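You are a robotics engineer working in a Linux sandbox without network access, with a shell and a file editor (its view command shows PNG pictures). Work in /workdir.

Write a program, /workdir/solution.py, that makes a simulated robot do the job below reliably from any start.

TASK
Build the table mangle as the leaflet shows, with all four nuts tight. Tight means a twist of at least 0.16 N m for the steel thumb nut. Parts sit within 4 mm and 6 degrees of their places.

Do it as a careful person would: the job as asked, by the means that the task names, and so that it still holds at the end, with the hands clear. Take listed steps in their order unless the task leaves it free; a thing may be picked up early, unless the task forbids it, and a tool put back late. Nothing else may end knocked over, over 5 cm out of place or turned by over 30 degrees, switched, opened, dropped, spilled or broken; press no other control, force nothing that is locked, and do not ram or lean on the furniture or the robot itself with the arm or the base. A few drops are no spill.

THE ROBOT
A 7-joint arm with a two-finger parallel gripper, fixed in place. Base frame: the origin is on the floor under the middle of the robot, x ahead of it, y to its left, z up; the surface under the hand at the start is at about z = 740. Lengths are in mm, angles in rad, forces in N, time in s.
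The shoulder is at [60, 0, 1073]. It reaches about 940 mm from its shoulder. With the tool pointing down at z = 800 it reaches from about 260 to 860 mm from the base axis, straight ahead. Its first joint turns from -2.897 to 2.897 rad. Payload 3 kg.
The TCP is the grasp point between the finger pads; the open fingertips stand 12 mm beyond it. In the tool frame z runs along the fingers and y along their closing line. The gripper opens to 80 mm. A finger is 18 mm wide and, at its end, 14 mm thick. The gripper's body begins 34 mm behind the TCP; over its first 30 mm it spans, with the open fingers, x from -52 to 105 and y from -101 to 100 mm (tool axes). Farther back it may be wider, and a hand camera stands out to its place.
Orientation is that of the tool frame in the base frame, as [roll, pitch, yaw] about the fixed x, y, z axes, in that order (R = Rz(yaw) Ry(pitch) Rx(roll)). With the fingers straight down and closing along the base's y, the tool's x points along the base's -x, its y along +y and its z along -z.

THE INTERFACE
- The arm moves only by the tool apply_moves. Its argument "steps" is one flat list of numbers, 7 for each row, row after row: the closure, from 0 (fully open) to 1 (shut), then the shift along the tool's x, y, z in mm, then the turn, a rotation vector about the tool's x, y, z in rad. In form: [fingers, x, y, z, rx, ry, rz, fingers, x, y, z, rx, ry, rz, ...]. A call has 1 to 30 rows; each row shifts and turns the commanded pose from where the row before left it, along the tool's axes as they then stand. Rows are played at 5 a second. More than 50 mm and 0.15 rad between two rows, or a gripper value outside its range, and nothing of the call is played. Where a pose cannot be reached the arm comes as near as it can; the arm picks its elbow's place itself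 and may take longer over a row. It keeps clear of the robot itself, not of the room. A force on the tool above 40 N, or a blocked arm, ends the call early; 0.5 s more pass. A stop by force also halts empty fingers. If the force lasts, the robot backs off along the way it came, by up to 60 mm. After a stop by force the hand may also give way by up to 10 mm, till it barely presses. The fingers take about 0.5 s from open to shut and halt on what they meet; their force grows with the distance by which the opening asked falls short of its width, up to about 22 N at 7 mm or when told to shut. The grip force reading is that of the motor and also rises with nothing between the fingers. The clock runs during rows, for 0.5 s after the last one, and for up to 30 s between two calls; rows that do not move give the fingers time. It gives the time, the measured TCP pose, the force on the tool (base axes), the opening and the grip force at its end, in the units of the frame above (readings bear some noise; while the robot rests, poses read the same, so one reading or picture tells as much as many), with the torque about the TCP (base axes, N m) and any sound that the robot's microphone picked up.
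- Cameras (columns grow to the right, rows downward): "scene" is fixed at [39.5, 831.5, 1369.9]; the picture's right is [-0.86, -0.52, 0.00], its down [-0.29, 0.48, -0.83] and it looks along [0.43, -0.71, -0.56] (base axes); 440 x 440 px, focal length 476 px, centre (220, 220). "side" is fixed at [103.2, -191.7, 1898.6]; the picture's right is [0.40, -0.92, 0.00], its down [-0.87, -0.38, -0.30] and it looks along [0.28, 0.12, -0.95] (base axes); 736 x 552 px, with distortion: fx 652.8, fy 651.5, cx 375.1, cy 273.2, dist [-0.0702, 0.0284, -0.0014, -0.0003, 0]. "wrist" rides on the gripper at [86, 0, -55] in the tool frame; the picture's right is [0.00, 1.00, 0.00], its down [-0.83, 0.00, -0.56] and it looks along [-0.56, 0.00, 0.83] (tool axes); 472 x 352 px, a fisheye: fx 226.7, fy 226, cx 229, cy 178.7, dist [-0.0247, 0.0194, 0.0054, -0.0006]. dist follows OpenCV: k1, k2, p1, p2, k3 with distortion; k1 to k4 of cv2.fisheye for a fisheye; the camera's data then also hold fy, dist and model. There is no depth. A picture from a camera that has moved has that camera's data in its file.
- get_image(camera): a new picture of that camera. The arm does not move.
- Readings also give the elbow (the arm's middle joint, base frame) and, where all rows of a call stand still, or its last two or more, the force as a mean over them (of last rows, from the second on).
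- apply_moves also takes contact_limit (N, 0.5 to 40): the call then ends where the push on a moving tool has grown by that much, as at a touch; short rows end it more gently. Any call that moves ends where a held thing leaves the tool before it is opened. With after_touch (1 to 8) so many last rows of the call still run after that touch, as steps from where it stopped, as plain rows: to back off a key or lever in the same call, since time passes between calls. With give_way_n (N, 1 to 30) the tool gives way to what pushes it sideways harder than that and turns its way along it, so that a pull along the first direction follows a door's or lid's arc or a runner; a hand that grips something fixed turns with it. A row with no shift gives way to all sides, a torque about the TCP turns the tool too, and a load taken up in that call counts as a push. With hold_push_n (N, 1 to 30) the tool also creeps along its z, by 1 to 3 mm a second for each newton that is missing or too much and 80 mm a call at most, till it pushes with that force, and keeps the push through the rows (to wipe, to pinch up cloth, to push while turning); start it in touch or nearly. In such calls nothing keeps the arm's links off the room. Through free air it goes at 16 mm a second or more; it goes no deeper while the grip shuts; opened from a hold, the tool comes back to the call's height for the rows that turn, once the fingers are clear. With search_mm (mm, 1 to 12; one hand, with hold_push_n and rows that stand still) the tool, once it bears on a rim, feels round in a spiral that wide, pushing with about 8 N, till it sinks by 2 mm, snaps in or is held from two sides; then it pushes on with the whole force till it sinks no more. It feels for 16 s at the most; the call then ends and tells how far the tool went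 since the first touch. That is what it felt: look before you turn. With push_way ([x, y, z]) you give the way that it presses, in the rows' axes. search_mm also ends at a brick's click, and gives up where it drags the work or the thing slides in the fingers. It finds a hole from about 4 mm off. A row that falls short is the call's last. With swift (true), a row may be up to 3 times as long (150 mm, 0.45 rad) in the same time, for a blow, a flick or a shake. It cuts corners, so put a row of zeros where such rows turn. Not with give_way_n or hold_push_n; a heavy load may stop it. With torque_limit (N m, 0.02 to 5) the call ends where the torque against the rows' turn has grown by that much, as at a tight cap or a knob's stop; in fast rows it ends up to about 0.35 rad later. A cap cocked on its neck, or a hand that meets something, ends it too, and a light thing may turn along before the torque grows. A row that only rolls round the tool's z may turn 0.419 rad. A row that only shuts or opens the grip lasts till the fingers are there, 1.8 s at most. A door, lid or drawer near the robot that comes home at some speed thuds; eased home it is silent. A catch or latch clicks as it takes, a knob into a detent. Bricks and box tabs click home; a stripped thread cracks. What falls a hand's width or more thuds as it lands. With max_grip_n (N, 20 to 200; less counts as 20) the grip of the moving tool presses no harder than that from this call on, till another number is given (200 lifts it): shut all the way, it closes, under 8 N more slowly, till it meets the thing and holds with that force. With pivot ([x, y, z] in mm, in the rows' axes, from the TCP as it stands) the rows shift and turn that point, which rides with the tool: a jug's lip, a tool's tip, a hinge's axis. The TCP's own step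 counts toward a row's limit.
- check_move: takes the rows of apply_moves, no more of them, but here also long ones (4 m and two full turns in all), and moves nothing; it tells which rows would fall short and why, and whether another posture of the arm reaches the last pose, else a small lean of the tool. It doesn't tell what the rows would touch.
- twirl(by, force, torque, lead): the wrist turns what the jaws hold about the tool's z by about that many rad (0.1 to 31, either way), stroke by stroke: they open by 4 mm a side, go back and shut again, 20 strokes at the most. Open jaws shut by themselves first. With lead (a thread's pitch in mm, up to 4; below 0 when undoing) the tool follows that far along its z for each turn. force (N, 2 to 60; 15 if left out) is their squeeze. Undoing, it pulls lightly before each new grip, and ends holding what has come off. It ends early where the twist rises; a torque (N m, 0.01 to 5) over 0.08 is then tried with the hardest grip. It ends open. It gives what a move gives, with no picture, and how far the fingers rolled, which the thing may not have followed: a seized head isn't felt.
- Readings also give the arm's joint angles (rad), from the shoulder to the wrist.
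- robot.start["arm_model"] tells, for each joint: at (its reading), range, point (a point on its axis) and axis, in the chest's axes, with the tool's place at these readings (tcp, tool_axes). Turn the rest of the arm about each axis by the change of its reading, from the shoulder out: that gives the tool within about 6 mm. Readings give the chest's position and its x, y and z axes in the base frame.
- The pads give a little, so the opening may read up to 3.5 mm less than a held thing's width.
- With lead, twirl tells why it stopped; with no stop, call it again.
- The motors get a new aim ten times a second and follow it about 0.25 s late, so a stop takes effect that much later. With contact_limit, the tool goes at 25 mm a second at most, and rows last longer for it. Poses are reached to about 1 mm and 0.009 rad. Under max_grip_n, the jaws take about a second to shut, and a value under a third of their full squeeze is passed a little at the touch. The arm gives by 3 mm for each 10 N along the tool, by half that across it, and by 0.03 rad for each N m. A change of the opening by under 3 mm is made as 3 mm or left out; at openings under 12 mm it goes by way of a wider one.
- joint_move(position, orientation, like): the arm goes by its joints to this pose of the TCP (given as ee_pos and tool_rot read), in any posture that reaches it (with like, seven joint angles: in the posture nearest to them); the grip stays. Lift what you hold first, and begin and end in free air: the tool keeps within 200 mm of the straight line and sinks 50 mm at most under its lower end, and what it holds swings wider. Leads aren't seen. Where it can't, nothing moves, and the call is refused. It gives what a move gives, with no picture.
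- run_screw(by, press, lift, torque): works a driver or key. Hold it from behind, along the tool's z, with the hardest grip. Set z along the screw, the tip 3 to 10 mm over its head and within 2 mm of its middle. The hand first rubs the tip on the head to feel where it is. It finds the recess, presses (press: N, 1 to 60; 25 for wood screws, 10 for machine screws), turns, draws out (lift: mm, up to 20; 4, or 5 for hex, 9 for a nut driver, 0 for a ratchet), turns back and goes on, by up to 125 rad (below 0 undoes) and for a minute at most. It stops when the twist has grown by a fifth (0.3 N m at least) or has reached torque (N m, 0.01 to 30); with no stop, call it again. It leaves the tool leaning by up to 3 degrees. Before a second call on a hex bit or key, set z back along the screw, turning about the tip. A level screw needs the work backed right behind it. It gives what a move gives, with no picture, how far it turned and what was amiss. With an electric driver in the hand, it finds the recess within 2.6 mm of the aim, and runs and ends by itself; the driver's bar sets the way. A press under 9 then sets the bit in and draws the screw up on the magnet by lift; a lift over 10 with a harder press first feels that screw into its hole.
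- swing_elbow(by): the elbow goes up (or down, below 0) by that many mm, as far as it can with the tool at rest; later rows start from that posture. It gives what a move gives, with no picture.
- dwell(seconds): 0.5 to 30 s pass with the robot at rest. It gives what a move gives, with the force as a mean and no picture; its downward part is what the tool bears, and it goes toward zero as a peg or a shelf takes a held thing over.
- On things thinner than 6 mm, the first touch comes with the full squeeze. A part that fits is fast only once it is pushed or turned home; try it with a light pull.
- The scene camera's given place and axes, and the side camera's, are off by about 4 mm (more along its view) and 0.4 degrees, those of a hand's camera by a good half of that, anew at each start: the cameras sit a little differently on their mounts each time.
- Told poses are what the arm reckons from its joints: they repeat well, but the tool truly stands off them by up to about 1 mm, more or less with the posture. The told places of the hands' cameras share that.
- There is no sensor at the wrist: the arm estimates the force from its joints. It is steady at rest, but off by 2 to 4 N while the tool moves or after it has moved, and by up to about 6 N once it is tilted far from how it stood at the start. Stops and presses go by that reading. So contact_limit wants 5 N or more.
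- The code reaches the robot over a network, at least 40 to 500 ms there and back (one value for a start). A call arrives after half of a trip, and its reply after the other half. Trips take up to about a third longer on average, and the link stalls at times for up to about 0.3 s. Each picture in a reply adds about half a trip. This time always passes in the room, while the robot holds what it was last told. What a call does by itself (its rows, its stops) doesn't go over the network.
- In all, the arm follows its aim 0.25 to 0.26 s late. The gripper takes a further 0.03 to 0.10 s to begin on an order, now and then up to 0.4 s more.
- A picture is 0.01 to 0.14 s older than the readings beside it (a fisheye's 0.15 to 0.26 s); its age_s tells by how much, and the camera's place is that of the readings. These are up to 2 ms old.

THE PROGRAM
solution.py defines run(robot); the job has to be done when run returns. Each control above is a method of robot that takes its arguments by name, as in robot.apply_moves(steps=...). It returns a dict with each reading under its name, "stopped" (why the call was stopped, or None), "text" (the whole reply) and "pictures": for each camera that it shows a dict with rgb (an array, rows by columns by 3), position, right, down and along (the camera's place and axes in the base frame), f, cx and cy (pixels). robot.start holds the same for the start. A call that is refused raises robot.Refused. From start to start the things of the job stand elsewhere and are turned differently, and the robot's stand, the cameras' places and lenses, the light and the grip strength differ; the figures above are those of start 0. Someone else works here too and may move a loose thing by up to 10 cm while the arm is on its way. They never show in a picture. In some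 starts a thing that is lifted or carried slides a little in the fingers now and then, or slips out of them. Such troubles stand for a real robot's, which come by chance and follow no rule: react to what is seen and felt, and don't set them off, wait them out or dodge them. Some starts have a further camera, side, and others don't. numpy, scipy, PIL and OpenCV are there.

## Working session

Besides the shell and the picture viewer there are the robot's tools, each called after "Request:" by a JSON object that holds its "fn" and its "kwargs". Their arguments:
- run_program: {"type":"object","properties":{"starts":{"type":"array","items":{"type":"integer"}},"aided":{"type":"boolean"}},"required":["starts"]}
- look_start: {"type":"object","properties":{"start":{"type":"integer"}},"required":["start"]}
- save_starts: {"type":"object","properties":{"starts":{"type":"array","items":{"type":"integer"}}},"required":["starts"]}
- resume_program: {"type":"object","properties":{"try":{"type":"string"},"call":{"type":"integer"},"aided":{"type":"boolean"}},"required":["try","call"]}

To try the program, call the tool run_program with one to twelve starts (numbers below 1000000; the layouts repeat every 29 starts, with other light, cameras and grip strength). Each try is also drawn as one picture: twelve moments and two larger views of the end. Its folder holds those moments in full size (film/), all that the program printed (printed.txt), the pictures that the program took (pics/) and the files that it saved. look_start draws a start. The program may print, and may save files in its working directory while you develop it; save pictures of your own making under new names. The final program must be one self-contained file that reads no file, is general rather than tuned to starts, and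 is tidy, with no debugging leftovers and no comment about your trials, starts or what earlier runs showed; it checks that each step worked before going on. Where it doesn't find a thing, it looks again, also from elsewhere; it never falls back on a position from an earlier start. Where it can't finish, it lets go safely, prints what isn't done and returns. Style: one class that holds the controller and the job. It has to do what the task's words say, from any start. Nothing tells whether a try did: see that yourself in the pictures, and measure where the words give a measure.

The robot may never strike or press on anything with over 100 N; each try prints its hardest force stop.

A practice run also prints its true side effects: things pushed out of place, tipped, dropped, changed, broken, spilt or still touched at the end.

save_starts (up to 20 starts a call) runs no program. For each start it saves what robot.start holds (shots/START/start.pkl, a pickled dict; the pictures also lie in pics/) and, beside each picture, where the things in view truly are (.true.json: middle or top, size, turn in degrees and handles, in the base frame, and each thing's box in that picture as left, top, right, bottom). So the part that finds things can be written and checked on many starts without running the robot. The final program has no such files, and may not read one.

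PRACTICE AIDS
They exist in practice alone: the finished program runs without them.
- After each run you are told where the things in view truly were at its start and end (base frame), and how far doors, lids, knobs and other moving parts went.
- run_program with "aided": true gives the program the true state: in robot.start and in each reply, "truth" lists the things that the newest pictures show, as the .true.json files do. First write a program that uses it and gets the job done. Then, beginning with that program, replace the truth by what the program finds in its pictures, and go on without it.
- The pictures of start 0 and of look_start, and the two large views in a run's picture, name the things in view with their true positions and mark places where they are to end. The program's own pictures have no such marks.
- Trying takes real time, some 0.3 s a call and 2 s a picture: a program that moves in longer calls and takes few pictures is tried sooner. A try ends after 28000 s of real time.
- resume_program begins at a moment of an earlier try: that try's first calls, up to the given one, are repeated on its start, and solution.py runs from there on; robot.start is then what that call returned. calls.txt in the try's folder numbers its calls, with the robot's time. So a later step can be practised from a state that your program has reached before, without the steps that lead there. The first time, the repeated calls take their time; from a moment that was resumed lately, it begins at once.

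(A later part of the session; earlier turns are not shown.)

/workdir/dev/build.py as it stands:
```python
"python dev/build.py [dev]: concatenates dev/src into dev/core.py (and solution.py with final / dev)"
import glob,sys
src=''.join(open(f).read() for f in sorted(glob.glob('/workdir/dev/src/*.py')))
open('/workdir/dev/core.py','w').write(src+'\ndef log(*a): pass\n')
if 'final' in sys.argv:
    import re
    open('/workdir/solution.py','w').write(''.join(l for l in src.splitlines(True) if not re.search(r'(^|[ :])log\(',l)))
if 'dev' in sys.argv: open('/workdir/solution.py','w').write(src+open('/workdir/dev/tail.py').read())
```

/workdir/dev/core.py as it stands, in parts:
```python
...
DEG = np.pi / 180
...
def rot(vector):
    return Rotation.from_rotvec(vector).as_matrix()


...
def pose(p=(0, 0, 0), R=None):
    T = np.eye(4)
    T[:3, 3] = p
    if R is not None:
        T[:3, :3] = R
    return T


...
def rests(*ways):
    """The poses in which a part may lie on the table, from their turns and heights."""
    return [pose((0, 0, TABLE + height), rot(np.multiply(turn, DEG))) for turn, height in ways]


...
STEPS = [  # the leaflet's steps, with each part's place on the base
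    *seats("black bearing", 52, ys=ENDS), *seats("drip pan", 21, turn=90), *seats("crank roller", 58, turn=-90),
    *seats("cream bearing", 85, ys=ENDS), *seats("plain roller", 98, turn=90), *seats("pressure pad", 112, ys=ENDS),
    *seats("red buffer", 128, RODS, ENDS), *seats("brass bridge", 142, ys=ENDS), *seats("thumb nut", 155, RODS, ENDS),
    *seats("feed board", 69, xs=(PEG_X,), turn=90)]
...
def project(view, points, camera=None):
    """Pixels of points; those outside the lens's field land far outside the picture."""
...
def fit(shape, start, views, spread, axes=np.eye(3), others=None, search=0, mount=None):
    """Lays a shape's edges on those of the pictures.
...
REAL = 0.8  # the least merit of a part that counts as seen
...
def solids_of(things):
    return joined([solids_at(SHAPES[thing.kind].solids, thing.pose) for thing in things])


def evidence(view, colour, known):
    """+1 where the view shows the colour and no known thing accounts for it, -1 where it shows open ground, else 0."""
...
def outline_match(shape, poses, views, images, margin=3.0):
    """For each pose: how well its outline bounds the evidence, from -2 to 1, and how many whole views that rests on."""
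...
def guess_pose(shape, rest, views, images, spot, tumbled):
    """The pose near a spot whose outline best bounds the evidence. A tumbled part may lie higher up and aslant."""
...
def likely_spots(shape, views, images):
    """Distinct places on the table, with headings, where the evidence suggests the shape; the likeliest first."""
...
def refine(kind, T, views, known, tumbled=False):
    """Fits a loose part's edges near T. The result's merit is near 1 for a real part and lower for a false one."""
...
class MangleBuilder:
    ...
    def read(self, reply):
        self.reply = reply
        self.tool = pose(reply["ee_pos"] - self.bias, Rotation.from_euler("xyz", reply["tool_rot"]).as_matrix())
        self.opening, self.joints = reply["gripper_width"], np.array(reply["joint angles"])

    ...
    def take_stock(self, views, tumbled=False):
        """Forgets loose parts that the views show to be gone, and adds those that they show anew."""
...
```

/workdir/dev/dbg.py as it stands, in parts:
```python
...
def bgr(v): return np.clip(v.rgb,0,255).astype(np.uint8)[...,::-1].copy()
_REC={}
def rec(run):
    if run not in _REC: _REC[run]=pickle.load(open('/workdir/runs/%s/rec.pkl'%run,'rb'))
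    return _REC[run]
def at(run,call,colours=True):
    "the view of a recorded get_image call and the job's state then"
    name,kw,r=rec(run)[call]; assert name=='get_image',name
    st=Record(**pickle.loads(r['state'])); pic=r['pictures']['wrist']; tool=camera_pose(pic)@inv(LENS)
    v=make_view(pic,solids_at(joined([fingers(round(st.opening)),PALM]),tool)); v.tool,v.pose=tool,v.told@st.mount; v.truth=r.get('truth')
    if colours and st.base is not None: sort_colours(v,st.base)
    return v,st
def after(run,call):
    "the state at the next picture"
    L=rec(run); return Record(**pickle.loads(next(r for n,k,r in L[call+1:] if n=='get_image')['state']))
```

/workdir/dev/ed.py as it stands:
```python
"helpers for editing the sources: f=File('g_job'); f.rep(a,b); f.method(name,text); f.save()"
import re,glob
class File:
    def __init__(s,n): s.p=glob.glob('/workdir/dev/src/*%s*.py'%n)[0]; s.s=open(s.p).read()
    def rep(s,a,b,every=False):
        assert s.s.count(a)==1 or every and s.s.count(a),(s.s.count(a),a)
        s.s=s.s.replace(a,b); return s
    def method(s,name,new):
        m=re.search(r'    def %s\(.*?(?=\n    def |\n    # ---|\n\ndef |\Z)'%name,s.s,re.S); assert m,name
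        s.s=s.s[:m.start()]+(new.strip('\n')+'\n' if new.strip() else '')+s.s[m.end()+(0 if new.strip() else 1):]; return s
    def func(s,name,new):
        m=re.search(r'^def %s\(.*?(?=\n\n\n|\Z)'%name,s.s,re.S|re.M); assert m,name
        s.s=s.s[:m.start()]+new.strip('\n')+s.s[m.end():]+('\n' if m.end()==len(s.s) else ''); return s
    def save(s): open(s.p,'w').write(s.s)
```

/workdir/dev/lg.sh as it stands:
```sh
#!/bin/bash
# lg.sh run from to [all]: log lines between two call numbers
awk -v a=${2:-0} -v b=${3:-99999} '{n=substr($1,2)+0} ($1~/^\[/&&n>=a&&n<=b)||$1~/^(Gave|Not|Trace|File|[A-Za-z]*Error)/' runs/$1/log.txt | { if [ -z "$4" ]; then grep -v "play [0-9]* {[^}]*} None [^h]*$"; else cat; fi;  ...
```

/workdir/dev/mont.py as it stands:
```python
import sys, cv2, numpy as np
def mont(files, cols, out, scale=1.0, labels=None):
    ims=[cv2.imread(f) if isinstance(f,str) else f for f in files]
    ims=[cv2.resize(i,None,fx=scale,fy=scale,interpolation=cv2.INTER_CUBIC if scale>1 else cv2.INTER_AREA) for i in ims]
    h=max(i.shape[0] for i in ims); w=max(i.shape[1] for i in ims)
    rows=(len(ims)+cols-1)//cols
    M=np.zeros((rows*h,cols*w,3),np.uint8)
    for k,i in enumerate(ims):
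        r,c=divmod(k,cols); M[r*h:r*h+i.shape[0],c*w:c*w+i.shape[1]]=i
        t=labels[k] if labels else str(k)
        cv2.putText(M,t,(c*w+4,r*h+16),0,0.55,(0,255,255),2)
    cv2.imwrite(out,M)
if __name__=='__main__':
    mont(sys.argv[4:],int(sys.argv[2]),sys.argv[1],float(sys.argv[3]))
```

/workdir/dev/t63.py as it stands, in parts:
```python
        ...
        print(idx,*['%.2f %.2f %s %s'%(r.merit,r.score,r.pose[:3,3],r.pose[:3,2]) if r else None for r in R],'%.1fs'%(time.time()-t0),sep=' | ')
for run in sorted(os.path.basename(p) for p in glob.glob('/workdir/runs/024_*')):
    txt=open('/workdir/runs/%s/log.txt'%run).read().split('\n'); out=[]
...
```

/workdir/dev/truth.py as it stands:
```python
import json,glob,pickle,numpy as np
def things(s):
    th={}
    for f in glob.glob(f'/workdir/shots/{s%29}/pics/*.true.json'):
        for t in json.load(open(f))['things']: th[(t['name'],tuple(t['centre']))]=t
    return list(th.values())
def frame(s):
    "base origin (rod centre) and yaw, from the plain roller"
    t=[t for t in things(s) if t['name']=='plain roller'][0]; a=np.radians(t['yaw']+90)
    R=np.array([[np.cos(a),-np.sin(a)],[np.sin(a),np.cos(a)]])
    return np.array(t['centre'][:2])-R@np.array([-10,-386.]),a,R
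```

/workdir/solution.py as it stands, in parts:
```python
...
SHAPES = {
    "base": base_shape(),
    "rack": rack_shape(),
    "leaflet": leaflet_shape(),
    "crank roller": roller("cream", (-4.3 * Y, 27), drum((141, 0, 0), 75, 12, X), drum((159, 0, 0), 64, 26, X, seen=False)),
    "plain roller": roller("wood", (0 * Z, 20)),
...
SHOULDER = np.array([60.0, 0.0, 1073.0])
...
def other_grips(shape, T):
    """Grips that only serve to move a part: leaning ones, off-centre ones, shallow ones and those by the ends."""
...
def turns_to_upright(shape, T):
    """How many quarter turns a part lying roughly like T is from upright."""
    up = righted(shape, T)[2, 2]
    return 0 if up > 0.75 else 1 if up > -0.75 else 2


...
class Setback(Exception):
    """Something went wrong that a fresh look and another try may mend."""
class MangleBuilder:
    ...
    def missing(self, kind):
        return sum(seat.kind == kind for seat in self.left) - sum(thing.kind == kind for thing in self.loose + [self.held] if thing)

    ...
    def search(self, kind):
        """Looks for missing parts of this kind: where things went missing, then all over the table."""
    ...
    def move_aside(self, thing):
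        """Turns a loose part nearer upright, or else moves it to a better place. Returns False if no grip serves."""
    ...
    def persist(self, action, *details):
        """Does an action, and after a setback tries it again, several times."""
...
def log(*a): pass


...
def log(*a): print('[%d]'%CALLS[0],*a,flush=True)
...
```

View /workdir/view/a.png

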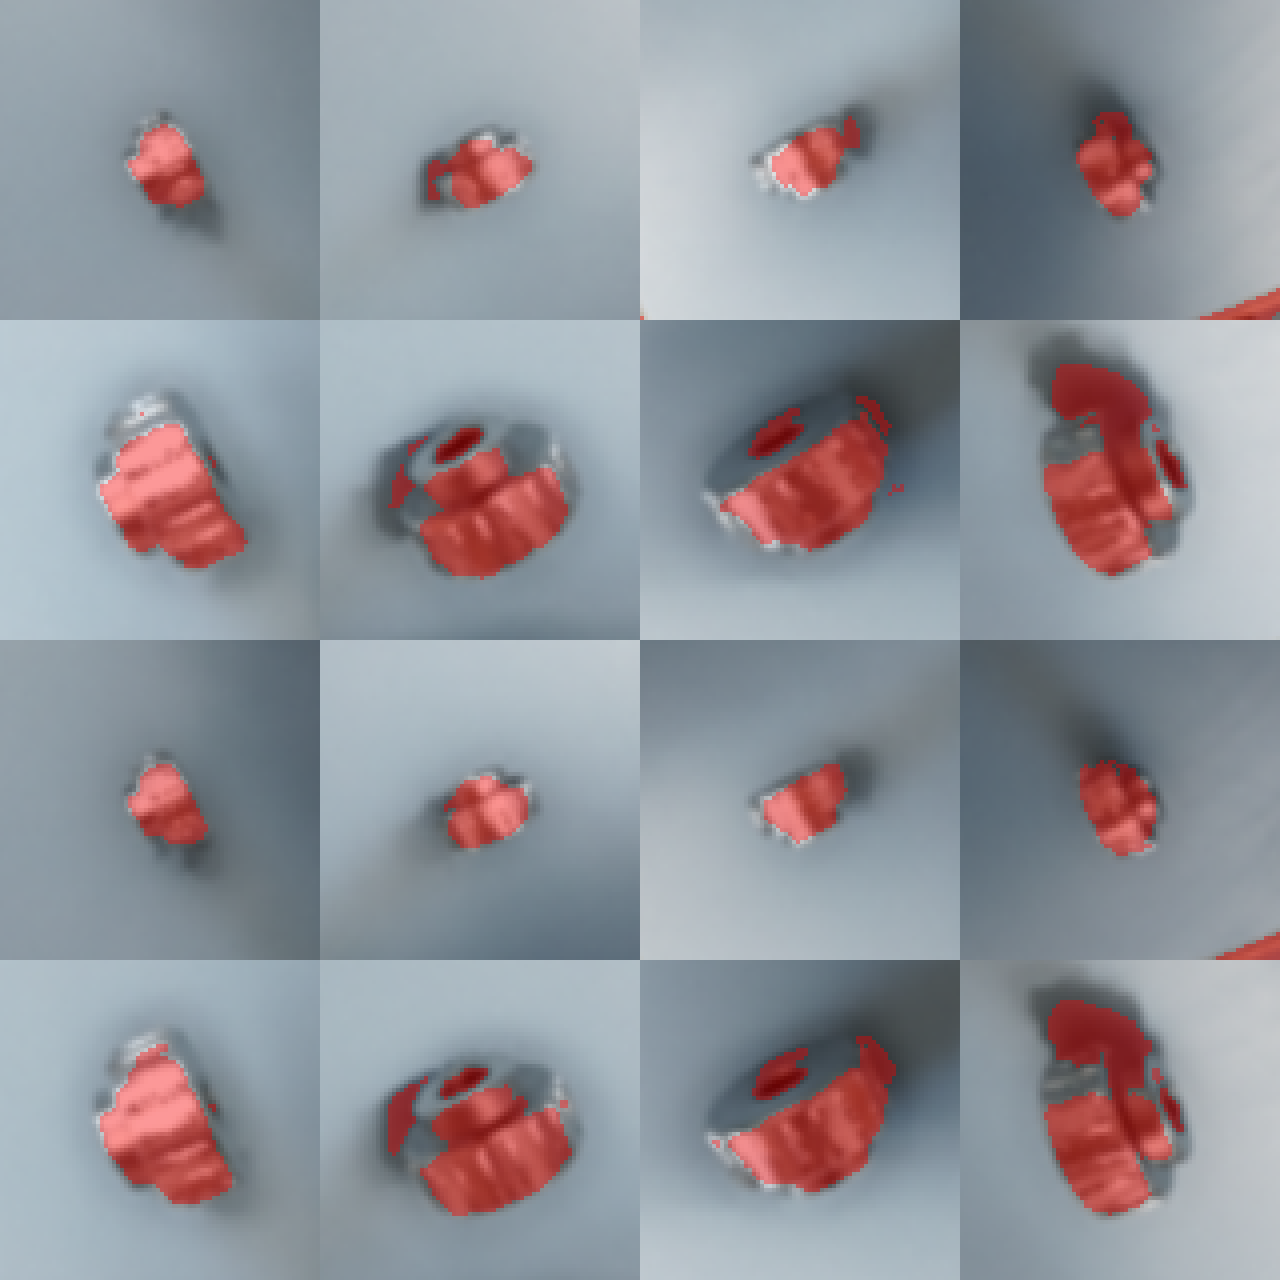

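```bash
cd /workdir; cat > dev/e30.py <<'EOF'
import sys; sys.path.insert(0,'/workdir/dev')
from ed import File
f=File('d_detect')
f.rep("""    result = max(fits, key=lambda one: one.count * (one.score - 0.35) + 2 * (one is result))
""","""    result = max(fits, key=lambda one: one.count * (one.score - 0.35) + (8 if shape.form == "collar" else 2) * (one is result))
""")
f.rep("""    result.merit = result.score * result.count / (result.count + 15) + 0.5 * match - buried
""","""    mirroring = shape.colour == "steel" and abs(result.pose[2, 2]) < 0.5  # its upright faces pass for table
    result.merit = result.score * result.count / (result.count + 15) + 0.5 * match + 0.17 * mirroring - buried
""")
f.save()
EOF
python dev/e30.py; sed -i 's/^for run in sorted(os.path.basename/for run in [] and sorted(os.path.basename/' dev/t63.py; python dev/t63.py
```

```text
[81, 84] | 0.82 0.98 [733.42 118.26 752.85] [ 0.58 -0.82  0.  ] | 0.86 0.62 [728.01  67.37 749.64] [ 0.44 -0.9   0.06] | 5.9s
[81, 84, 87] | 0.97 0.60 [ 353.18 -137.75  752.76] [-0.06  1.    0.  ] | 0.89 0.53 [ 356.26 -138.75  750.75] [ 0.06  0.98 -0.21] | 4.9s
[81, 84, 87, 92] | 0.82 0.98 [733.42 118.26 752.85] [ 0.58 -0.82  0.  ] | 1.01 0.62 [ 353.25 -137.83  750.56] [-0.06  1.    0.01] | 6.2s
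[126, 129] | 0.84 0.69 [666.41  77.69 752.84] [-0.62  0.78  0.  ] | 0.91 0.83 [749.72 129.99 746.31] [ 0.73 -0.68  0.03] | 4.9s
[129, 132] | 0.93 0.68 [618.59  79.92 752.85] [-0.66  0.75  0.  ] | 0.95 0.49 [ 355.31 -141.9   755.81] [-0.17  0.96 -0.22] | 2.8s
[132, 137] | 1.09 0.62 [ 354.83 -141.14  752.83] [-0.04  1.    0.  ] | 0.84 0.44 [ 357.87 -143.45  750.64] [-0.09  0.97  0.21] | 2.0s
[95] | 0.87 0.55 [ 353.38 -137.2   752.76] [-0.12  0.99  0.  ] | None | 1.9s
[98] | None | None | 2.2s
[101] | 0.85 0.67 [ 353.54 -137.73  752.81] [-0.07  1.    0.  ] | None | 0.6s
[106] | None | 0.84 0.44 [ 344.66 -134.88  746.95] [ 0.76  0.65 -0.04] | 0.6s
[111] | 0.96 0.61 [ 357.05 -136.43  752.86] [-0.14  0.99  0.  ] | None | 2.3s
```

```bash
cd /workdir; cat > dev/e30.py <<'EOF'
import sys; sys.path.insert(0,'/workdir/dev')
from ed import File
f=File('d_detect')
f.rep("""    result.merit = result.score * result.count / (result.count + 15) + 0.5 * match + 0.17 * mirroring - buried
""","""    result.merit = result.score * result.count / (result.count + 15) + 0.5 * match - buried
    result.merit += 0.2 * (mirroring and result.score > 0.5 and result.count > 35)
""")
f.save()
EOF
python dev/e30.py; python dev/t63.py
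```

```text
[81, 84] | None | None | 3.9s
[81, 84, 87] | 1.00 0.60 [ 353.18 -137.75  752.76] [-0.06  1.    0.  ] | 0.92 0.53 [ 356.26 -138.75  750.75] [ 0.06  0.98 -0.21] | 4.7s
[81, 84, 87, 92] | 0.83 0.51 [ 356.5  -136.84  752.72] [ 0.12 -0.99  0.  ] | 1.04 0.62 [ 353.25 -137.83  750.56] [-0.06  1.    0.01] | 5.6s
[126, 129] | 0.80 0.55 [ 358.15 -140.9   752.84] [-0.12  0.99  0.  ] | None | 4.0s
[129, 132] | 0.81 0.51 [ 357.87 -140.55  752.83] [-0.09  1.    0.  ] | None | 2.6s
[132, 137] | 1.12 0.62 [ 354.83 -141.14  752.83] [-0.04  1.    0.  ] | None | 1.9s
[95] | 0.90 0.55 [ 353.38 -137.2   752.76] [-0.12  0.99  0.  ] | None | 1.8s
[98] | None | None | 2.3s
[101] | 0.88 0.67 [ 353.54 -137.73  752.81] [-0.07  1.    0.  ] | None | 0.6s
[106] | None | None | 0.6s
[111] | 0.99 0.61 [ 357.05 -136.43  752.86] [-0.14  0.99  0.  ] | None | 2.3s
```

```bash
cd /workdir; cat > dev/x_b.py <<'EOF'
def experiment(j):
    sh=SHAPES['thumb nut']
    nuts=[t for t in j.loose if t.kind=='thumb nut']
    thing=min(nuts,key=lambda t:abs(np.linalg.norm((t.pose[:3,3]-SHOULDER)[:2])-480))
    others=[t for t in nuts if t is not thing]
    real=turns_to_upright,onward_grips
    def mine(): return next((t for t in j.loose if t.kind=='thumb nut' and all(t is not o for o in others)),None)
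    def step(wrong):
        globals()['turns_to_upright']=(lambda s,T: 0 if -T[2,2]>.75 else 1 if T[2,2]<.75 else 2) if wrong else real[0]
        globals()['onward_grips']=(lambda s,T: other_grips(s,T)[:60]) if wrong else real[1]
        def act():
            if j.missing('thumb nut'): j.search('thumb nut')
            t=mine(); log('MINE',t and (t.pose[:3,3],t.pose[:3,2],t.tumbled))
            if t is None: raise Setback('none')
            if not turns_to_upright(sh,t.pose): return True
            log('moved',j.move_aside(t))
        return j.persist(act)
    for wrong in (True,False,False,True,True,True,False,False,False):
        log('PHASE',wrong); step(wrong)
    log('Done')
EOF
python dev/exp.py 024_start331 54 dev/x_b.py; tail -5 solution.py
```

```text
            log('moved',j.move_aside(t))
        return j.persist(act)
    for wrong in (True,False,False,True,True,True,False,False,False):
        log('PHASE',wrong); step(wrong)
    log('Done')
```

Request:
{"fn": "resume_program", "kwargs": {"try": "024_start331", "call": 54}}

```text
start 331: the program ran to its end; ended at 404 s after 233 calls; force stops 0; side effects: none; picture: runs/030_start331/film.png
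truly, at the start (base frame, mm): black bearing middle [525.0, 327.0, 752.0], turned -119.0 degrees; black bearing middle [598.0, 603.0, 752.0], turned -67.0 degrees; cream bearing middle [549.0, 522.0, 760.0], turned 82.0 degrees; cream bearing middle [349.0, 465.0, 760.0], turned -6.0 degrees; pressure pad middle [675.0, 293.0, 747.0], turned 168.0 degrees; pressure pad middle [668.0, 169.0, 747.0], turned -44.0 degrees; brass bridge middle [337.0, 357.0, 745.0], turned 171.0 degrees; brass bridge middle [690.0, 377.0, 745.0], turned -116.0 degrees; red buffer middle [340.0, 555.0, 749.0], turned -109.0 degrees; red buffer middle [513.0, 392.0, 749.0], turned 84.0 degrees; red buffer middle [484.0, 585.0, 749.0], turned 31.0 degrees; red buffer middle [675.0, 457.0, 749.0], turned 12.0 degrees; crank roller middle [556.0, -176.0, 784.0], turned -90.0 degrees; plain roller middle [534.0, -286.0, 784.0], turned -90.0 degrees; drip pan middle [363.0, 210.0, 749.0], turned 96.0 degrees; feed board middle [377.0, 57.0, 747.0], turned 180.0 degrees
truly, at the end (base frame, mm): black bearing middle [525.0, 327.0, 752.0], turned -119.0 degrees; black bearing middle [598.0, 603.0, 752.0], turned -67.0 degrees; cream bearing middle [549.0, 522.0, 760.0], turned 82.0 degrees; cream bearing middle [349.0, 465.0, 760.0], turned -6.0 degrees; pressure pad middle [675.0, 293.0, 747.0], turned 168.0 degrees; pressure pad middle [668.0, 169.0, 747.0], turned -44.0 degrees; brass bridge middle [337.0, 357.0, 745.0], turned 171.0 degrees; brass bridge middle [690.0, 377.0, 745.0], turned -116.0 degrees; red buffer middle [340.0, 555.0, 749.0], turned -109.0 degrees; red buffer middle [513.0, 392.0, 749.0], turned 84.0 degrees; red buffer middle [484.0, 585.0, 749.0], turned 31.0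 degrees; red buffer middle [675.0, 457.0, 749.0], turned 12.0 degrees; crank roller middle [556.0, -176.0, 784.0], turned -90.0 degrees; plain roller middle [534.0, -286.0, 784.0], turned -90.0 degrees; drip pan middle [363.0, 210.0, 749.0], turned 96.0 degrees; feed board middle [377.0, 57.0, 747.0], turned 180.0 degrees
calls | 233 | real 252 cpu 51 | Traceback (most recent call last):
```

```bash
cd /workdir; dev/lg.sh 030_start331; tail -20 runs/030_start331/log.txt
```

```text
[2] PHASE True
[2] MINE (array([372.5, -289.7, 748. ]), array([0., 0., 1.]), False)
[2] TAKE thumb nut [-171.9 -388.1 8.4] w 25.7 40 lean 27 cost 4.5
[7] hover 0.95 0.64 [1.5 1.1 -0.1]
[13] play 5 {} row 5: the held thing left the tool [360. -289.5 783.9] [-0.4 -0.5 0.5] 0.0 [2.0, 0.5, -1.2]
[13] SETBACK row 5: the held thing left the tool
[21] unwound [-0.8 -0.2 -0. 2.3 0. 1. -0. ] [0.2 -0.2 0.2] None
[24] found thumb nut 1.10 False [365.4 -288.6 748. ] [0. 0. 1.]
[24] MINE (array([365.4, -288.6, 748. ]), array([0., 0., 1.]), False)
[24] TAKE thumb nut [-179. -387. 8.4] w 25.7 40 lean 27 cost 4.5
[29] hover 0.91 0.72 [1.7 -0. -0.1]
[34] play 5 {} row 5: the held thing left the tool [353.5 -287.2 783.1] [-0.1 -0.2 -0.3] 0.0 [-0.5, -2.0, 0.1]
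[34] SETBACK row 5: the held thing left the tool
[42] found thumb nut 1.07 False [356.5 -288.3 748. ] [0. 0. 1.]
[42] MINE (array([356.5, -288.3, 748. ]), array([0., 0., 1.]), False)
[42] TAKE thumb nut [-187.9 -386.7 8.4] w 25.7 40 lean 27 cost 4.5
[47] hover 0.97 0.66 [1.8 0.2 -0.1]
[53] would fall short
[55] LAY thumb nut [-190. -240. 14.1] [-0.5 -0.8 0.3]
[59] moved True
[59] PHASE False
[66] found thumb nut 1.18 False [349.4 -144. 752.9] [0. 1. 0.]
[66] MINE (array([349.4, -144. , 752.9]), array([-0.5, -0.8, 0. ]), False)
[66] TAKE thumb nut [-194.6 -242.4 13.3] w 25.7 40 lean 37 cost 8.2
[71] hover 0.51 0.77 [0.4 1.1 -0.2]
[80] LAY thumb nut [-190. -260. 12.2] [-0. 0.3 1. ]
[84] moved True
[84] PHASE False
[88] unwound [-0.6 -0.2 -0. 2.3 -0. 1. 0. ] [-0.1 -0.2 -0.1] None
[94] found thumb nut 1.12 False [352. -166.4 748. ] [0. 0. 1.]
[94] MINE (array([352. , -166.4, 748. ]), array([0., 0., 1.]), False)
[94] PHASE True
[94] MINE (array([352. , -166.4, 748. ]), array([0., 0., 1.]), False)
[94] TAKE thumb nut [-192. -264.8 8.4] w 25.7 40 lean 27 cost 4.5
[99] hover 0.94 0.63 [0.8 0.9 -0. ]
[107] LAY thumb nut [-190. -260. 13.6] [-0.5 0.8 0.3]
[111] moved True
[111] PHASE True
[113] would fall short
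[114] would fall short
[115] edge 30.0 True [0.8 0.7 -0.4 2.5 2.2 -0.5 -3.3]
[117] edge 30.0 True [0.8 0.7 -0.5 2.6 2.2 -0.5 -3.4]
[119] edge 30.0 True [0.9 0.6 -0.5 2.6 2.2 -0.6 -3.5]
[124] edge 30.0 True [1. 0.6 -0.7 2.6 2.4 -0.6 -3.7]
[129] edge 30.0 True [1.2 0.5 -0.9 2.6 2.4 -0.6 -3.7]
[134] edge 30.0 True [1.4 0.5 -1.1 2.6 2.4 -0.6 -3.6]
[142] edge 30.0 True [1.6 0.5 -1.2 2.6 2.4 -0.6 -3.6]
[147] edge 30.0 True [1.7 0.6 -1.4 2.7 2.4 -0.6 -3.5]
[152] edge 30.0 True [1.9 0.6 -1.5 2.7 2.4 -0.6 -3.5]
[157] edge 30.0 True [2. 0.7 -1.6 2.7 2.4 -0.6 -3.6]
[162] edge 30.0 True [2. 0.7 -1.7 2.7 2.5 -0.6 -3.6]
[164] unwound [-0.3 -0.2 -0. 2.3 -0. 1. 0. ] [-0.1 0.4 0.4] None
[170] found thumb nut 0.80 False [353.3 -157.8 752.8] [0. 1. 0.]
[170] MINE (array([353.3, -157.8, 752.8]), array([0.1, 1. , 0. ]), False)
[170] TAKE thumb nut [-190.7 -256.2 13.2] w 16.0 30 lean 0 cost 0.8
[175] hover 0.94 0.55 [-0.8 0.7 -0. ]
[182] LAY thumb nut [-190. -260. 13.2] [0. 1. 0.]
[186] moved True
[186] PHASE True
[193] found thumb nut 0.82 False [354. -162.9 752.8] [0. 1. 0.]
[193] MINE (array([354. , -162.9, 752.8]), array([0.2, 1. , 0. ]), False)
[193] TAKE thumb nut [-190.1 -261.3 13.2] w 16.0 30 lean 0 cost 0.8
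[198] hover 0.93 0.53 [-3.4 0.3 -0.1]
[205] LAY thumb nut [-190. -260. 13.2] [0. 1. 0.]
[209] moved True
[209] PHASE False
[224] MINE None
[224] SETBACK none
[225] MINE None
[225] SETBACK none
[226] MINE None
[226] SETBACK none
[227] MINE None
[227] SETBACK none
[228] MINE None
[228] SETBACK none
[229] MINE None
[229] SETBACK none
[230] MINE None
[230] SETBACK none
[231] MINE None
[231] SETBACK none
[232] MINE None
[232] SETBACK none
[233] MINE None
[233] SETBACK none
Traceback (most recent call last):
 File "solution.py", line 1870, in run
 File "solution.py", line 1906, in experiment
 File "solution.py", line 1904, in step
 File "solution.py", line 1822, in persist
[231] SETBACK none
[232] play 3 {} None [ 367.1 -168.8 1005.1] [ 0.4  0.1 -0.1] 80.0 [-1.8, -0.2, -1.3]
[232] MINE None
[232] SETBACK none
[233] play 3 {} None [ 366.9 -168.7 1014.8] [ 0.2  0.2 -0.4] 80.0 [-0.1, -1.5, -1.7]
[233] MINE None
[233] SETBACK none
Traceback (most recent call last):
  File "solution.py", line 1870, in run
    try: restore(rec.job); experiment(rec.job)
                           ~~~~~~~~~~^^^^^^^^^
  File "solution.py", line 1906, in experiment
    log('PHASE',wrong); step(wrong)
                        ~~~~^^^^^^^
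  File "solution.py", line 1904, in step
    return j.persist(act)
           ~~~~~~~~~^^^^^
  File "solution.py", line 1822, in persist
    raise Setback(trouble)
<run_path>.Setback: none
```

```bash
cd /workdir; cat > dev/t65.py <<'EOF'
from dbg import *
sh=SHAPES['thumb nut']; run='030_start331'
L=rec(run)
pics=[i for i,(n,k,r) in enumerate(L) if n=='get_image']
print(pics)
ims=[]
for lo,hi in ((60,66),(164,170),(187,193),(210,224)):
    idx=[i for i in pics if lo<=i<=hi]
    V=[at(run,c) for c in idx]; st=V[0][1]; V=[v for v,_ in V]
    known=[t for t in st.fixed+st.loose if np.linalg.norm(t.pose[:2,3]-(353,-155))>25]
    E=[evidence(v,'steel',known) for v in V]
    best=None
    for a in np.arange(0,360,20):
      for dx,dy in itertools.product((-4,0,4),(-4,0,4)):
        c={60:(349.4,-144),164:(353,-158),187:(352,-162),210:(352,-162)}[lo]
        r=fit(sh,pose((c[0]+dx,c[1]+dy,0),rot(Z*a*DEG))@sh.rests[1],V,(3,3,.5,0,0,.2),others=solids_of(known))
        if best is None or r.score>best.score: best=r
    r=refine('thumb nut',best.pose,V,known)
    print(idx,'true: merit %.2f score %.2f n %d'%(r.merit,r.score,r.count),r.pose[:3,3],r.pose[:3,2],outline_match(sh,r.pose[None],V,E))
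    for spot in itertools.islice(likely_spots(sh,V,E),2):
        for rest in sh.rests:
            T=guess_pose(sh,rest,V,E,spot,False); q=refine('thumb nut',T,V,known)
            print('   guess',T[:3,3],T[:3,2],outline_match(sh,T[None],V,E)[0],'-> %.2f %.2f'%(q.merit,q.score),q.pose[:3,3],q.pose[:3,2])
    for v,e in zip(V,E):
        p=project(v,r.pose[:3,3]).astype(int); x,y=np.clip(p-25,0,(420,300))
        im=bgr(v); im2=im.copy(); im2[e>0]=im2[e>0]*.6+np.array((0,0,100))
        ims.append(np.vstack([cv2.resize(i[y:y+50,x:x+50],None,fx=4,fy=4,interpolation=cv2.INTER_NEAREST) for i in (im,im2)]))
while len(ims)%5: ims.append(ims[0]*0)
cv2.imwrite('/workdir/view/a.png',np.vstack([np.hstack(ims[i:i+5]) for i in range(0,len(ims),5)]))
EOF
python dev/t65.py
```

```text
[2, 7, 18, 24, 29, 39, 42, 47, 63, 66, 71, 91, 94, 99, 167, 170, 175, 190, 193, 198, 213, 216, 219, 224]
[63, 66] true: merit 1.17 score 0.72 n 96 [ 349.35 -144.01  752.91] [-0.54 -0.84  0.  ] (array([0.7]), array([1.8]))
   guess [ 349.26 -143.56  748.  ] [0. 0. 1.] [0.03] -> 0.39 0.43 [ 347.12 -146.71  748.01] [0. 0. 1.]
   guess [ 350.07 -142.99  752.85] [-0.58 -0.81  0.  ] [0.66] -> 1.18 0.73 [ 349.36 -144.01  752.88] [-0.54 -0.84  0.  ]
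   guess [534.74  87.36 748.  ] [0. 0. 1.] [0.44] -> -0.74 0.07 [533.04  87.17 747.95] [0. 0. 1.]
   guess [530.86  94.31 752.85] [0.99 0.15 0.  ] [0.59] -> -0.65 0.07 [530.72  93.64 752.82] [0.99 0.14 0.  ]
[167, 170] true: merit 0.79 score 0.57 n 93 [ 353.27 -157.76  752.8 ] [0.05 1.   0.  ] (array([0.2]), array([1.83]))
   guess [ 351.66 -156.88  748.  ] [0. 0. 1.] [-0.07] -> 0.29 0.42 [ 354.12 -154.28  748.01] [0. 0. 1.]
   guess [ 350.29 -158.35  752.85] [0.2  0.98 0.  ] [0.69] -> 0.80 0.59 [ 353.33 -157.78  752.82] [0.07 1.   0.  ]
   guess [534.17  94.11 748.  ] [0. 0. 1.] [0.42] -> -0.68 0.16 [531.71  93.48 747.92] [0. 0. 1.]
   guess [532.51  99.44 752.85] [-0.91 -0.41  0.  ] [0.62] -> -0.60 0.12 [532.58  98.75 752.83] [-0.92 -0.4   0.  ]
[190, 193] true: merit 0.90 score 0.66 n 100 [ 349.99 -162.51  752.76] [0.01 1.   0.  ] (array([0.26]), array([1.75]))
   guess [ 351.53 -160.89  748.  ] [0. 0. 1.] [-0.11] -> 0.22 0.38 [ 356.92 -157.75  748.01] [0. 0. 1.]
   guess [ 350.4  -163.39  752.85] [0.26 0.96 0.  ] [0.44] -> 0.82 0.54 [ 353.98 -162.92  752.85] [0.2  0.98 0.  ]
   guess [533.68  99.62 748.  ] [0. 0. 1.] [0.59] -> -0.64 0.09 [533.01  99.25 747.98] [0. 0. 1.]
   guess [528.43  92.32 752.85] [0.47 0.88 0.  ] [0.71] -> -0.56 0.16 [527.46  92.06 752.82] [0.48 0.87 0.  ]
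[213, 216, 219, 224] true: merit 0.87 score 0.71 n 204 [ 353.75 -161.57  752.65] [-0.48  0.88  0.  ] (array([0.01]), array([3.67]))
   guess [ 357.92 -161.06  748.  ] [0. 0. 1.] [-0.05] -> 0.44 0.47 [ 358.6  -161.68  747.93] [0. 0. 1.]
   guess [ 358.21 -158.74  752.85] [ 0.21 -0.98  0.  ] [0.51] -> 0.79 0.52 [ 357.78 -159.17  752.9 ] [ 0.43 -0.9   0.  ]
   guess [473.98 -46.04 748.  ] [0. 0. 1.] [0.71] -> -1.70 0.44 [479.38 -40.86 748.04] [0. 0. 1.]
   guess [471.97 -45.72 752.85] [ 0.88 -0.47  0.  ] [0.78] -> -0.79 0.39 [472.89 -40.08 752.94] [ 0.97 -0.26  0.  ]
```

View /workdir/view/a.png

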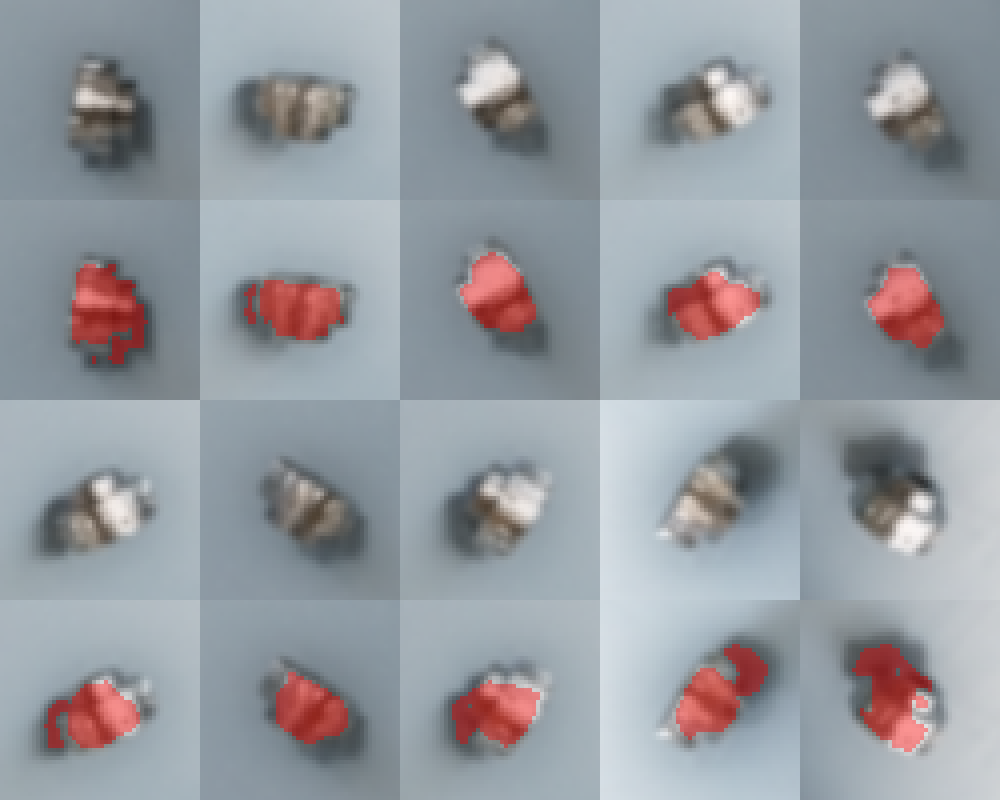

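```bash
cd /workdir; cat > dev/e30.py <<'EOF'
import sys; sys.path.insert(0,'/workdir/dev')
from ed import File
f=File('d_detect')
f.rep("""    result = fit(shape, T, chosen, spread, others=others, search=5)
    fits = [result]""","""    mirroring = shape.colour == "steel" and abs(T[2, 2]) < 0.5  # its upright faces pass for table, so its outline misleads
    starts = [T @ turn @ pose(X * off) for turn in [pose(), *shape.lookalikes] for off in (0, -4, 4)] if mirroring else [T]
    result = max((fit(shape, start, chosen, spread, others=others, search=5) for start in starts), key=lambda one: one.score)
    fits = [result]""")
f.rep("""    mirroring = shape.colour == "steel" and abs(result.pose[2, 2]) < 0.5  # its upright faces pass for table
""","")
f.rep("""    result.merit += 0.2 * (mirroring and result.score > 0.5 and result.count > 35)
""","""    result.merit += 0.3 * (mirroring and result.score > 0.55 and result.count > 35)
""")
f.save()
EOF
python dev/e30.py; python dev/t63.py;  python dev/t65.py | grep -v "guess \[[45]"
```

```text
[81, 84] | 1.14 0.63 [ 352.94 -137.98  752.82] [-0.03  1.   -0.  ] | None | 5.5s
[81, 84, 87] | 1.10 0.60 [ 353.18 -137.75  752.76] [-0.06  1.    0.  ] | 1.07 0.56 [ 353.27 -138.56  752.33] [-0.04  0.99 -0.15] | 1.6s
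[81, 84, 87, 92] | 1.09 0.61 [ 352.31 -137.95  752.73] [-0.06  1.   -0.  ] | 1.14 0.62 [ 353.25 -137.83  750.56] [-0.06  1.    0.01] | 2.3s
[126, 129] | 0.86 0.56 [ 358.47 -140.86  752.82] [-0.13  0.99  0.  ] | None | 8.0s
[129, 132] | 0.96 0.59 [ 354.95 -140.15  752.83] [ 0.06 -1.   -0.  ] | None | 5.3s
[132, 137] | 1.22 0.63 [ 354.69 -141.13  752.81] [-0.03  1.    0.  ] | 1.14 0.55 [ 354.3  -142.77  751.46] [0.05 0.98 0.19] | 3.3s
[95] | 1.01 0.57 [ 353.2  -137.24  752.82] [-0.11  0.99  0.  ] | None | 3.4s
[98] | None | None | 3.4s
[101] | 0.98 0.67 [ 353.52 -137.74  752.8 ] [-0.07  1.    0.  ] | None | 1.4s
[106] | None | None | 1.1s
[111] | 1.09 0.61 [ 357.05 -136.43  752.86] [-0.14  0.99  0.  ] | None | 2.6s
[2, 7, 18, 24, 29, 39, 42, 47, 63, 66, 71, 91, 94, 99, 167, 170, 175, 190, 193, 198, 213, 216, 219, 224]
[63, 66] true: merit 1.27 score 0.72 n 96 [ 349.35 -144.01  752.91] [-0.54 -0.84  0.  ] (array([0.7]), array([1.8]))
   guess [ 349.26 -143.56  748.  ] [0. 0. 1.] [0.03] -> 0.39 0.43 [ 347.12 -146.71  748.01] [0. 0. 1.]
   guess [ 350.07 -142.99  752.85] [-0.58 -0.81  0.  ] [0.66] -> 1.28 0.73 [ 349.36 -144.01  752.88] [-0.54 -0.84  0.  ]
[167, 170] true: merit 0.89 score 0.58 n 93 [ 353.35 -157.76  752.79] [0.04 1.   0.  ] (array([0.19]), array([1.87]))
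   guess [ 351.66 -156.88  748.  ] [0. 0. 1.] [-0.07] -> 0.29 0.42 [ 354.12 -154.28  748.01] [0. 0. 1.]
   guess [ 350.29 -158.35  752.85] [0.2  0.98 0.  ] [0.69] -> 1.04 0.61 [ 348.61 -157.92  752.81] [-0.01  1.    0.  ]
[190, 193] true: merit 1.00 score 0.66 n 100 [ 349.99 -162.51  752.76] [0.01 1.   0.  ] (array([0.26]), array([1.75]))
   guess [ 351.53 -160.89  748.  ] [0. 0. 1.] [-0.11] -> 0.22 0.38 [ 356.92 -157.75  748.01] [0. 0. 1.]
   guess [ 350.4  -163.39  752.85] [0.26 0.96 0.  ] [0.44] -> 1.00 0.64 [ 349.93 -162.57  752.84] [0.03 1.   0.  ]
[213, 216, 219, 224] true: merit 0.97 score 0.71 n 204 [ 353.71 -161.61  752.65] [-0.48  0.88  0.  ] (array([0.01]), array([3.69]))
   guess [ 357.92 -161.06  748.  ] [0. 0. 1.] [-0.05] -> 0.44 0.47 [ 358.6  -161.68  747.93] [0. 0. 1.]
   guess [ 358.21 -158.74  752.85] [ 0.21 -0.98  0.  ] [0.51] -> 0.96 0.70 [ 353.77 -161.53  752.77] [-0.46  0.89 -0.  ]
```

```bash
cd /workdir; cat > dev/t66.py <<'EOF'
from dbg import *
import dbg,re
for run in sys.argv[1:]:
    run=os.path.basename(run); txt=open('/workdir/runs/%s/log.txt'%run).read()
    c0=int(re.search(r'\[(\d+)\] calibrated',txt).group(1)); c1=int(re.search(r'\[(\d+)\] found',txt).group(1)); c2=int(re.search(r'\[(\d+)\] STEP',txt).group(1))
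    L=rec(run); idx=[i for i in range(c0+1,c1+1) if L[i][0]=='get_image']
    V=[at(run,c) for c in idx]; st=V[0][1]; V=[v for v,_ in V]
    j=MangleBuilder.__new__(MangleBuilder); j.fixed=st.fixed; j.loose=[]; j.held=None; j.left=list(STEPS); j.lost=[]
    out=[]; core.log=lambda *a: out.append(a)
    t0=time.time(); j.take_stock(V); ref=after(run,c2).loose
    bad=[(t.kind,t.pose[:3,3],t.pose[2,2]) for t in j.loose if not any(r.kind==t.kind and np.linalg.norm(r.pose[:3,3]-t.pose[:3,3])<5 and abs(r.pose[2,2]-t.pose[2,2])<.1 for r in ref)]
    print(run,len(j.loose),len(ref),'%.0fs'%(time.time()-t0),[a[2] for a in out if a[1]=='thumb nut'],bad,flush=True); dbg._REC.clear()
EOF
(python dev/t66.py runs/024_* > /tmp/a.txt &  sleep 3; python dev/t66.py runs/022_* > /tmp/b.txt; wait); cat /tmp/a.txt /tmp/b.txt
```

```text
024_start320 19 20 32s ['1.05', '1.07', '1.02', '0.98'] []
024_start321 20 20 18s ['1.18', '1.21', '1.10', '1.12'] [('thumb nut', array([ 472.6 , -349.44,  752.96]), np.float64(2.2204460492503128e-16))]
024_start323 20 20 37s ['1.15', '1.07', '1.03', '0.96'] []
024_start324 20 20 24s ['1.20', '1.08', '1.06', '1.00'] []
024_start326 20 20 18s ['1.15', '1.20', '1.08', '1.13'] []
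024_start327 20 20 23s ['1.22', '1.22', '1.13', '1.05'] []
024_start328 20 20 17s ['1.18', '1.06', '1.11', '1.10'] []
024_start331 20 20 22s ['1.16', '1.06', '1.08', '1.09'] []
024_start333 20 20 32s ['1.18', '1.08', '1.12', '0.97'] []
024_start336 20 20 25s ['1.14', '1.08', '1.06', '1.03'] []
024_start342 20 20 20s ['1.19', '1.14', '1.26', '1.17'] []
024_start345 20 20 18s ['1.26', '1.09', '1.12', '1.12'] [('thumb nut', array([ 895.51, -123.  ,  752.94]), np.float64(-3.4450928483976665e-16))]
022_start300 18 20 31s ['1.20', '1.21'] [('thumb nut', array([859.91, 274.84, 752.79]), np.float64(2.220446049250313e-16))]
022_start301 20 20 21s ['1.12', '1.14', '1.09', '1.14'] []
022_start303 20 20 18s ['1.24', '1.13', '1.07', '1.20'] []
022_start306 20 20 18s ['1.10', '1.14', '1.07', '1.12'] [('thumb nut', array([258.84, 230.51, 752.85]), np.float64(-3.445092848397666e-16))]
022_start308 20 20 19s ['1.24', '1.19', '1.22', '1.12'] []
022_start309 20 20 18s ['1.18', '1.17', '1.13', '1.09'] []
022_start310 19 20 16s ['1.18', '1.07', '1.14', '1.12'] []
022_start311 19 19 27s ['1.20', '1.18', '1.04'] []
022_start312 19 19 24s ['1.17', '1.17', '1.08'] []
022_start314 20 20 33s ['1.11', '1.21', '1.15', '0.96'] [('thumb nut', array([ 370.06, -101.7 ,  752.94]), np.float64(2.220446049250313e-16)), ('thumb nut', array([ 415.7 , -334.26,  752.86]), np.float64(2.2204460492503136e-16))]
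022_start315 20 20 25s ['1.13', '1.18', '1.17', '1.07'] []
022_start318 20 20 28s ['1.21', '1.08', '1.28', '1.00'] [('thumb nut', array([ 131.83, -822.56,  752.81]), np.float64(2.2204460492503136e-16))]
```

```bash
cd /workdir; cat > dev/e30.py <<'EOF'
import sys; sys.path.insert(0,'/workdir/dev')
from ed import File
f=File('d_detect')
f.rep("""    result.merit += 0.3 * (mirroring and result.score > 0.55 and result.count > 35)
""","""    if mirroring and result.score > 0.55 and result.count > 75 and match > -0.2 and not buried:
        result.merit = max(result.merit, REAL + 0.05 * result.score)
""")
f.save()
EOF
python dev/e30.py; sed -i 's/print(run,len(j.loose)/print(run[-3:],len(j.loose)/' dev/t66.py; (python dev/t66.py runs/024_* > /tmp/a.txt &  sleep 3; python dev/t66.py runs/022_* > /tmp/b.txt; wait); cat /tmp/a.txt /tmp/b.txt; python dev/t63.py
```

```text
320 19 20 32s ['1.05', '1.07', '1.02', '0.98'] []
321 20 20 25s ['1.18', '1.21', '1.10', '1.01'] []
323 20 20 37s ['1.15', '1.07', '1.03', '0.96'] []
324 20 20 27s ['1.20', '1.08', '1.06', '1.00'] []
326 20 20 20s ['1.15', '1.20', '1.08', '1.13'] []
327 20 20 23s ['1.22', '1.22', '1.13', '1.05'] []
328 20 20 16s ['1.18', '1.06', '1.11', '1.10'] []
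331 20 20 21s ['1.16', '1.06', '1.08', '1.09'] []
333 20 20 35s ['1.18', '1.08', '1.12', '0.97'] []
336 20 20 26s ['1.14', '1.08', '1.06', '1.03'] []
342 20 20 17s ['1.19', '1.14', '1.26', '1.17'] []
345 20 20 19s ['1.10', '1.09', '1.12', '1.12'] []
300 18 20 32s ['1.20', '1.06'] []
301 20 20 21s ['1.12', '1.14', '1.09', '1.14'] []
303 20 20 18s ['1.24', '1.13', '1.07', '1.20'] []
306 20 20 26s ['1.10', '1.14', '1.07', '1.00'] []
308 20 20 19s ['1.24', '1.19', '1.22', '1.12'] []
309 20 20 20s ['1.18', '1.17', '1.13', '1.09'] []
310 19 20 16s ['1.18', '1.07', '1.14', '1.12'] []
311 19 19 27s ['1.20', '1.18', '1.04'] []
312 19 19 25s ['1.17', '1.17', '1.08'] []
314 20 20 42s ['1.11', '1.21', '0.97', '0.90'] []
315 20 20 23s ['1.13', '1.18', '1.17', '1.07'] []
318 20 20 26s ['1.21', '1.08', '1.17', '1.00'] []
[81, 84] | 0.84 0.63 [ 352.94 -137.98  752.82] [-0.03  1.   -0.  ] | None | 7.2s
[81, 84, 87] | 0.83 0.60 [ 353.18 -137.75  752.76] [-0.06  1.    0.  ] | 0.83 0.56 [ 353.27 -138.56  752.33] [-0.04  0.99 -0.15] | 8.8s
[81, 84, 87, 92] | 0.83 0.61 [ 352.31 -137.95  752.73] [-0.06  1.   -0.  ] | 0.84 0.62 [ 353.25 -137.83  750.56] [-0.06  1.    0.01] | 9.9s
[126, 129] | 0.83 0.56 [ 358.47 -140.86  752.82] [-0.13  0.99  0.  ] | None | 7.8s
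[129, 132] | 0.83 0.59 [ 354.95 -140.15  752.83] [ 0.06 -1.   -0.  ] | None | 5.5s
[132, 137] | 0.92 0.63 [ 354.69 -141.13  752.81] [-0.03  1.    0.  ] | 0.84 0.55 [ 354.3  -142.77  751.46] [0.05 0.98 0.19] | 3.6s
[95] | None | None | 3.7s
[98] | None | None | 4.8s
[101] | None | None | 1.3s
[106] | None | None | 1.1s
[111] | None | None | 4.0s
```

```bash
cd /workdir; python dev/build.py dev; cp -r dev/src dev/bak/src031; python -c "import ast;ast.parse(open('solution.py').read())"
```

```text
(no output)
```

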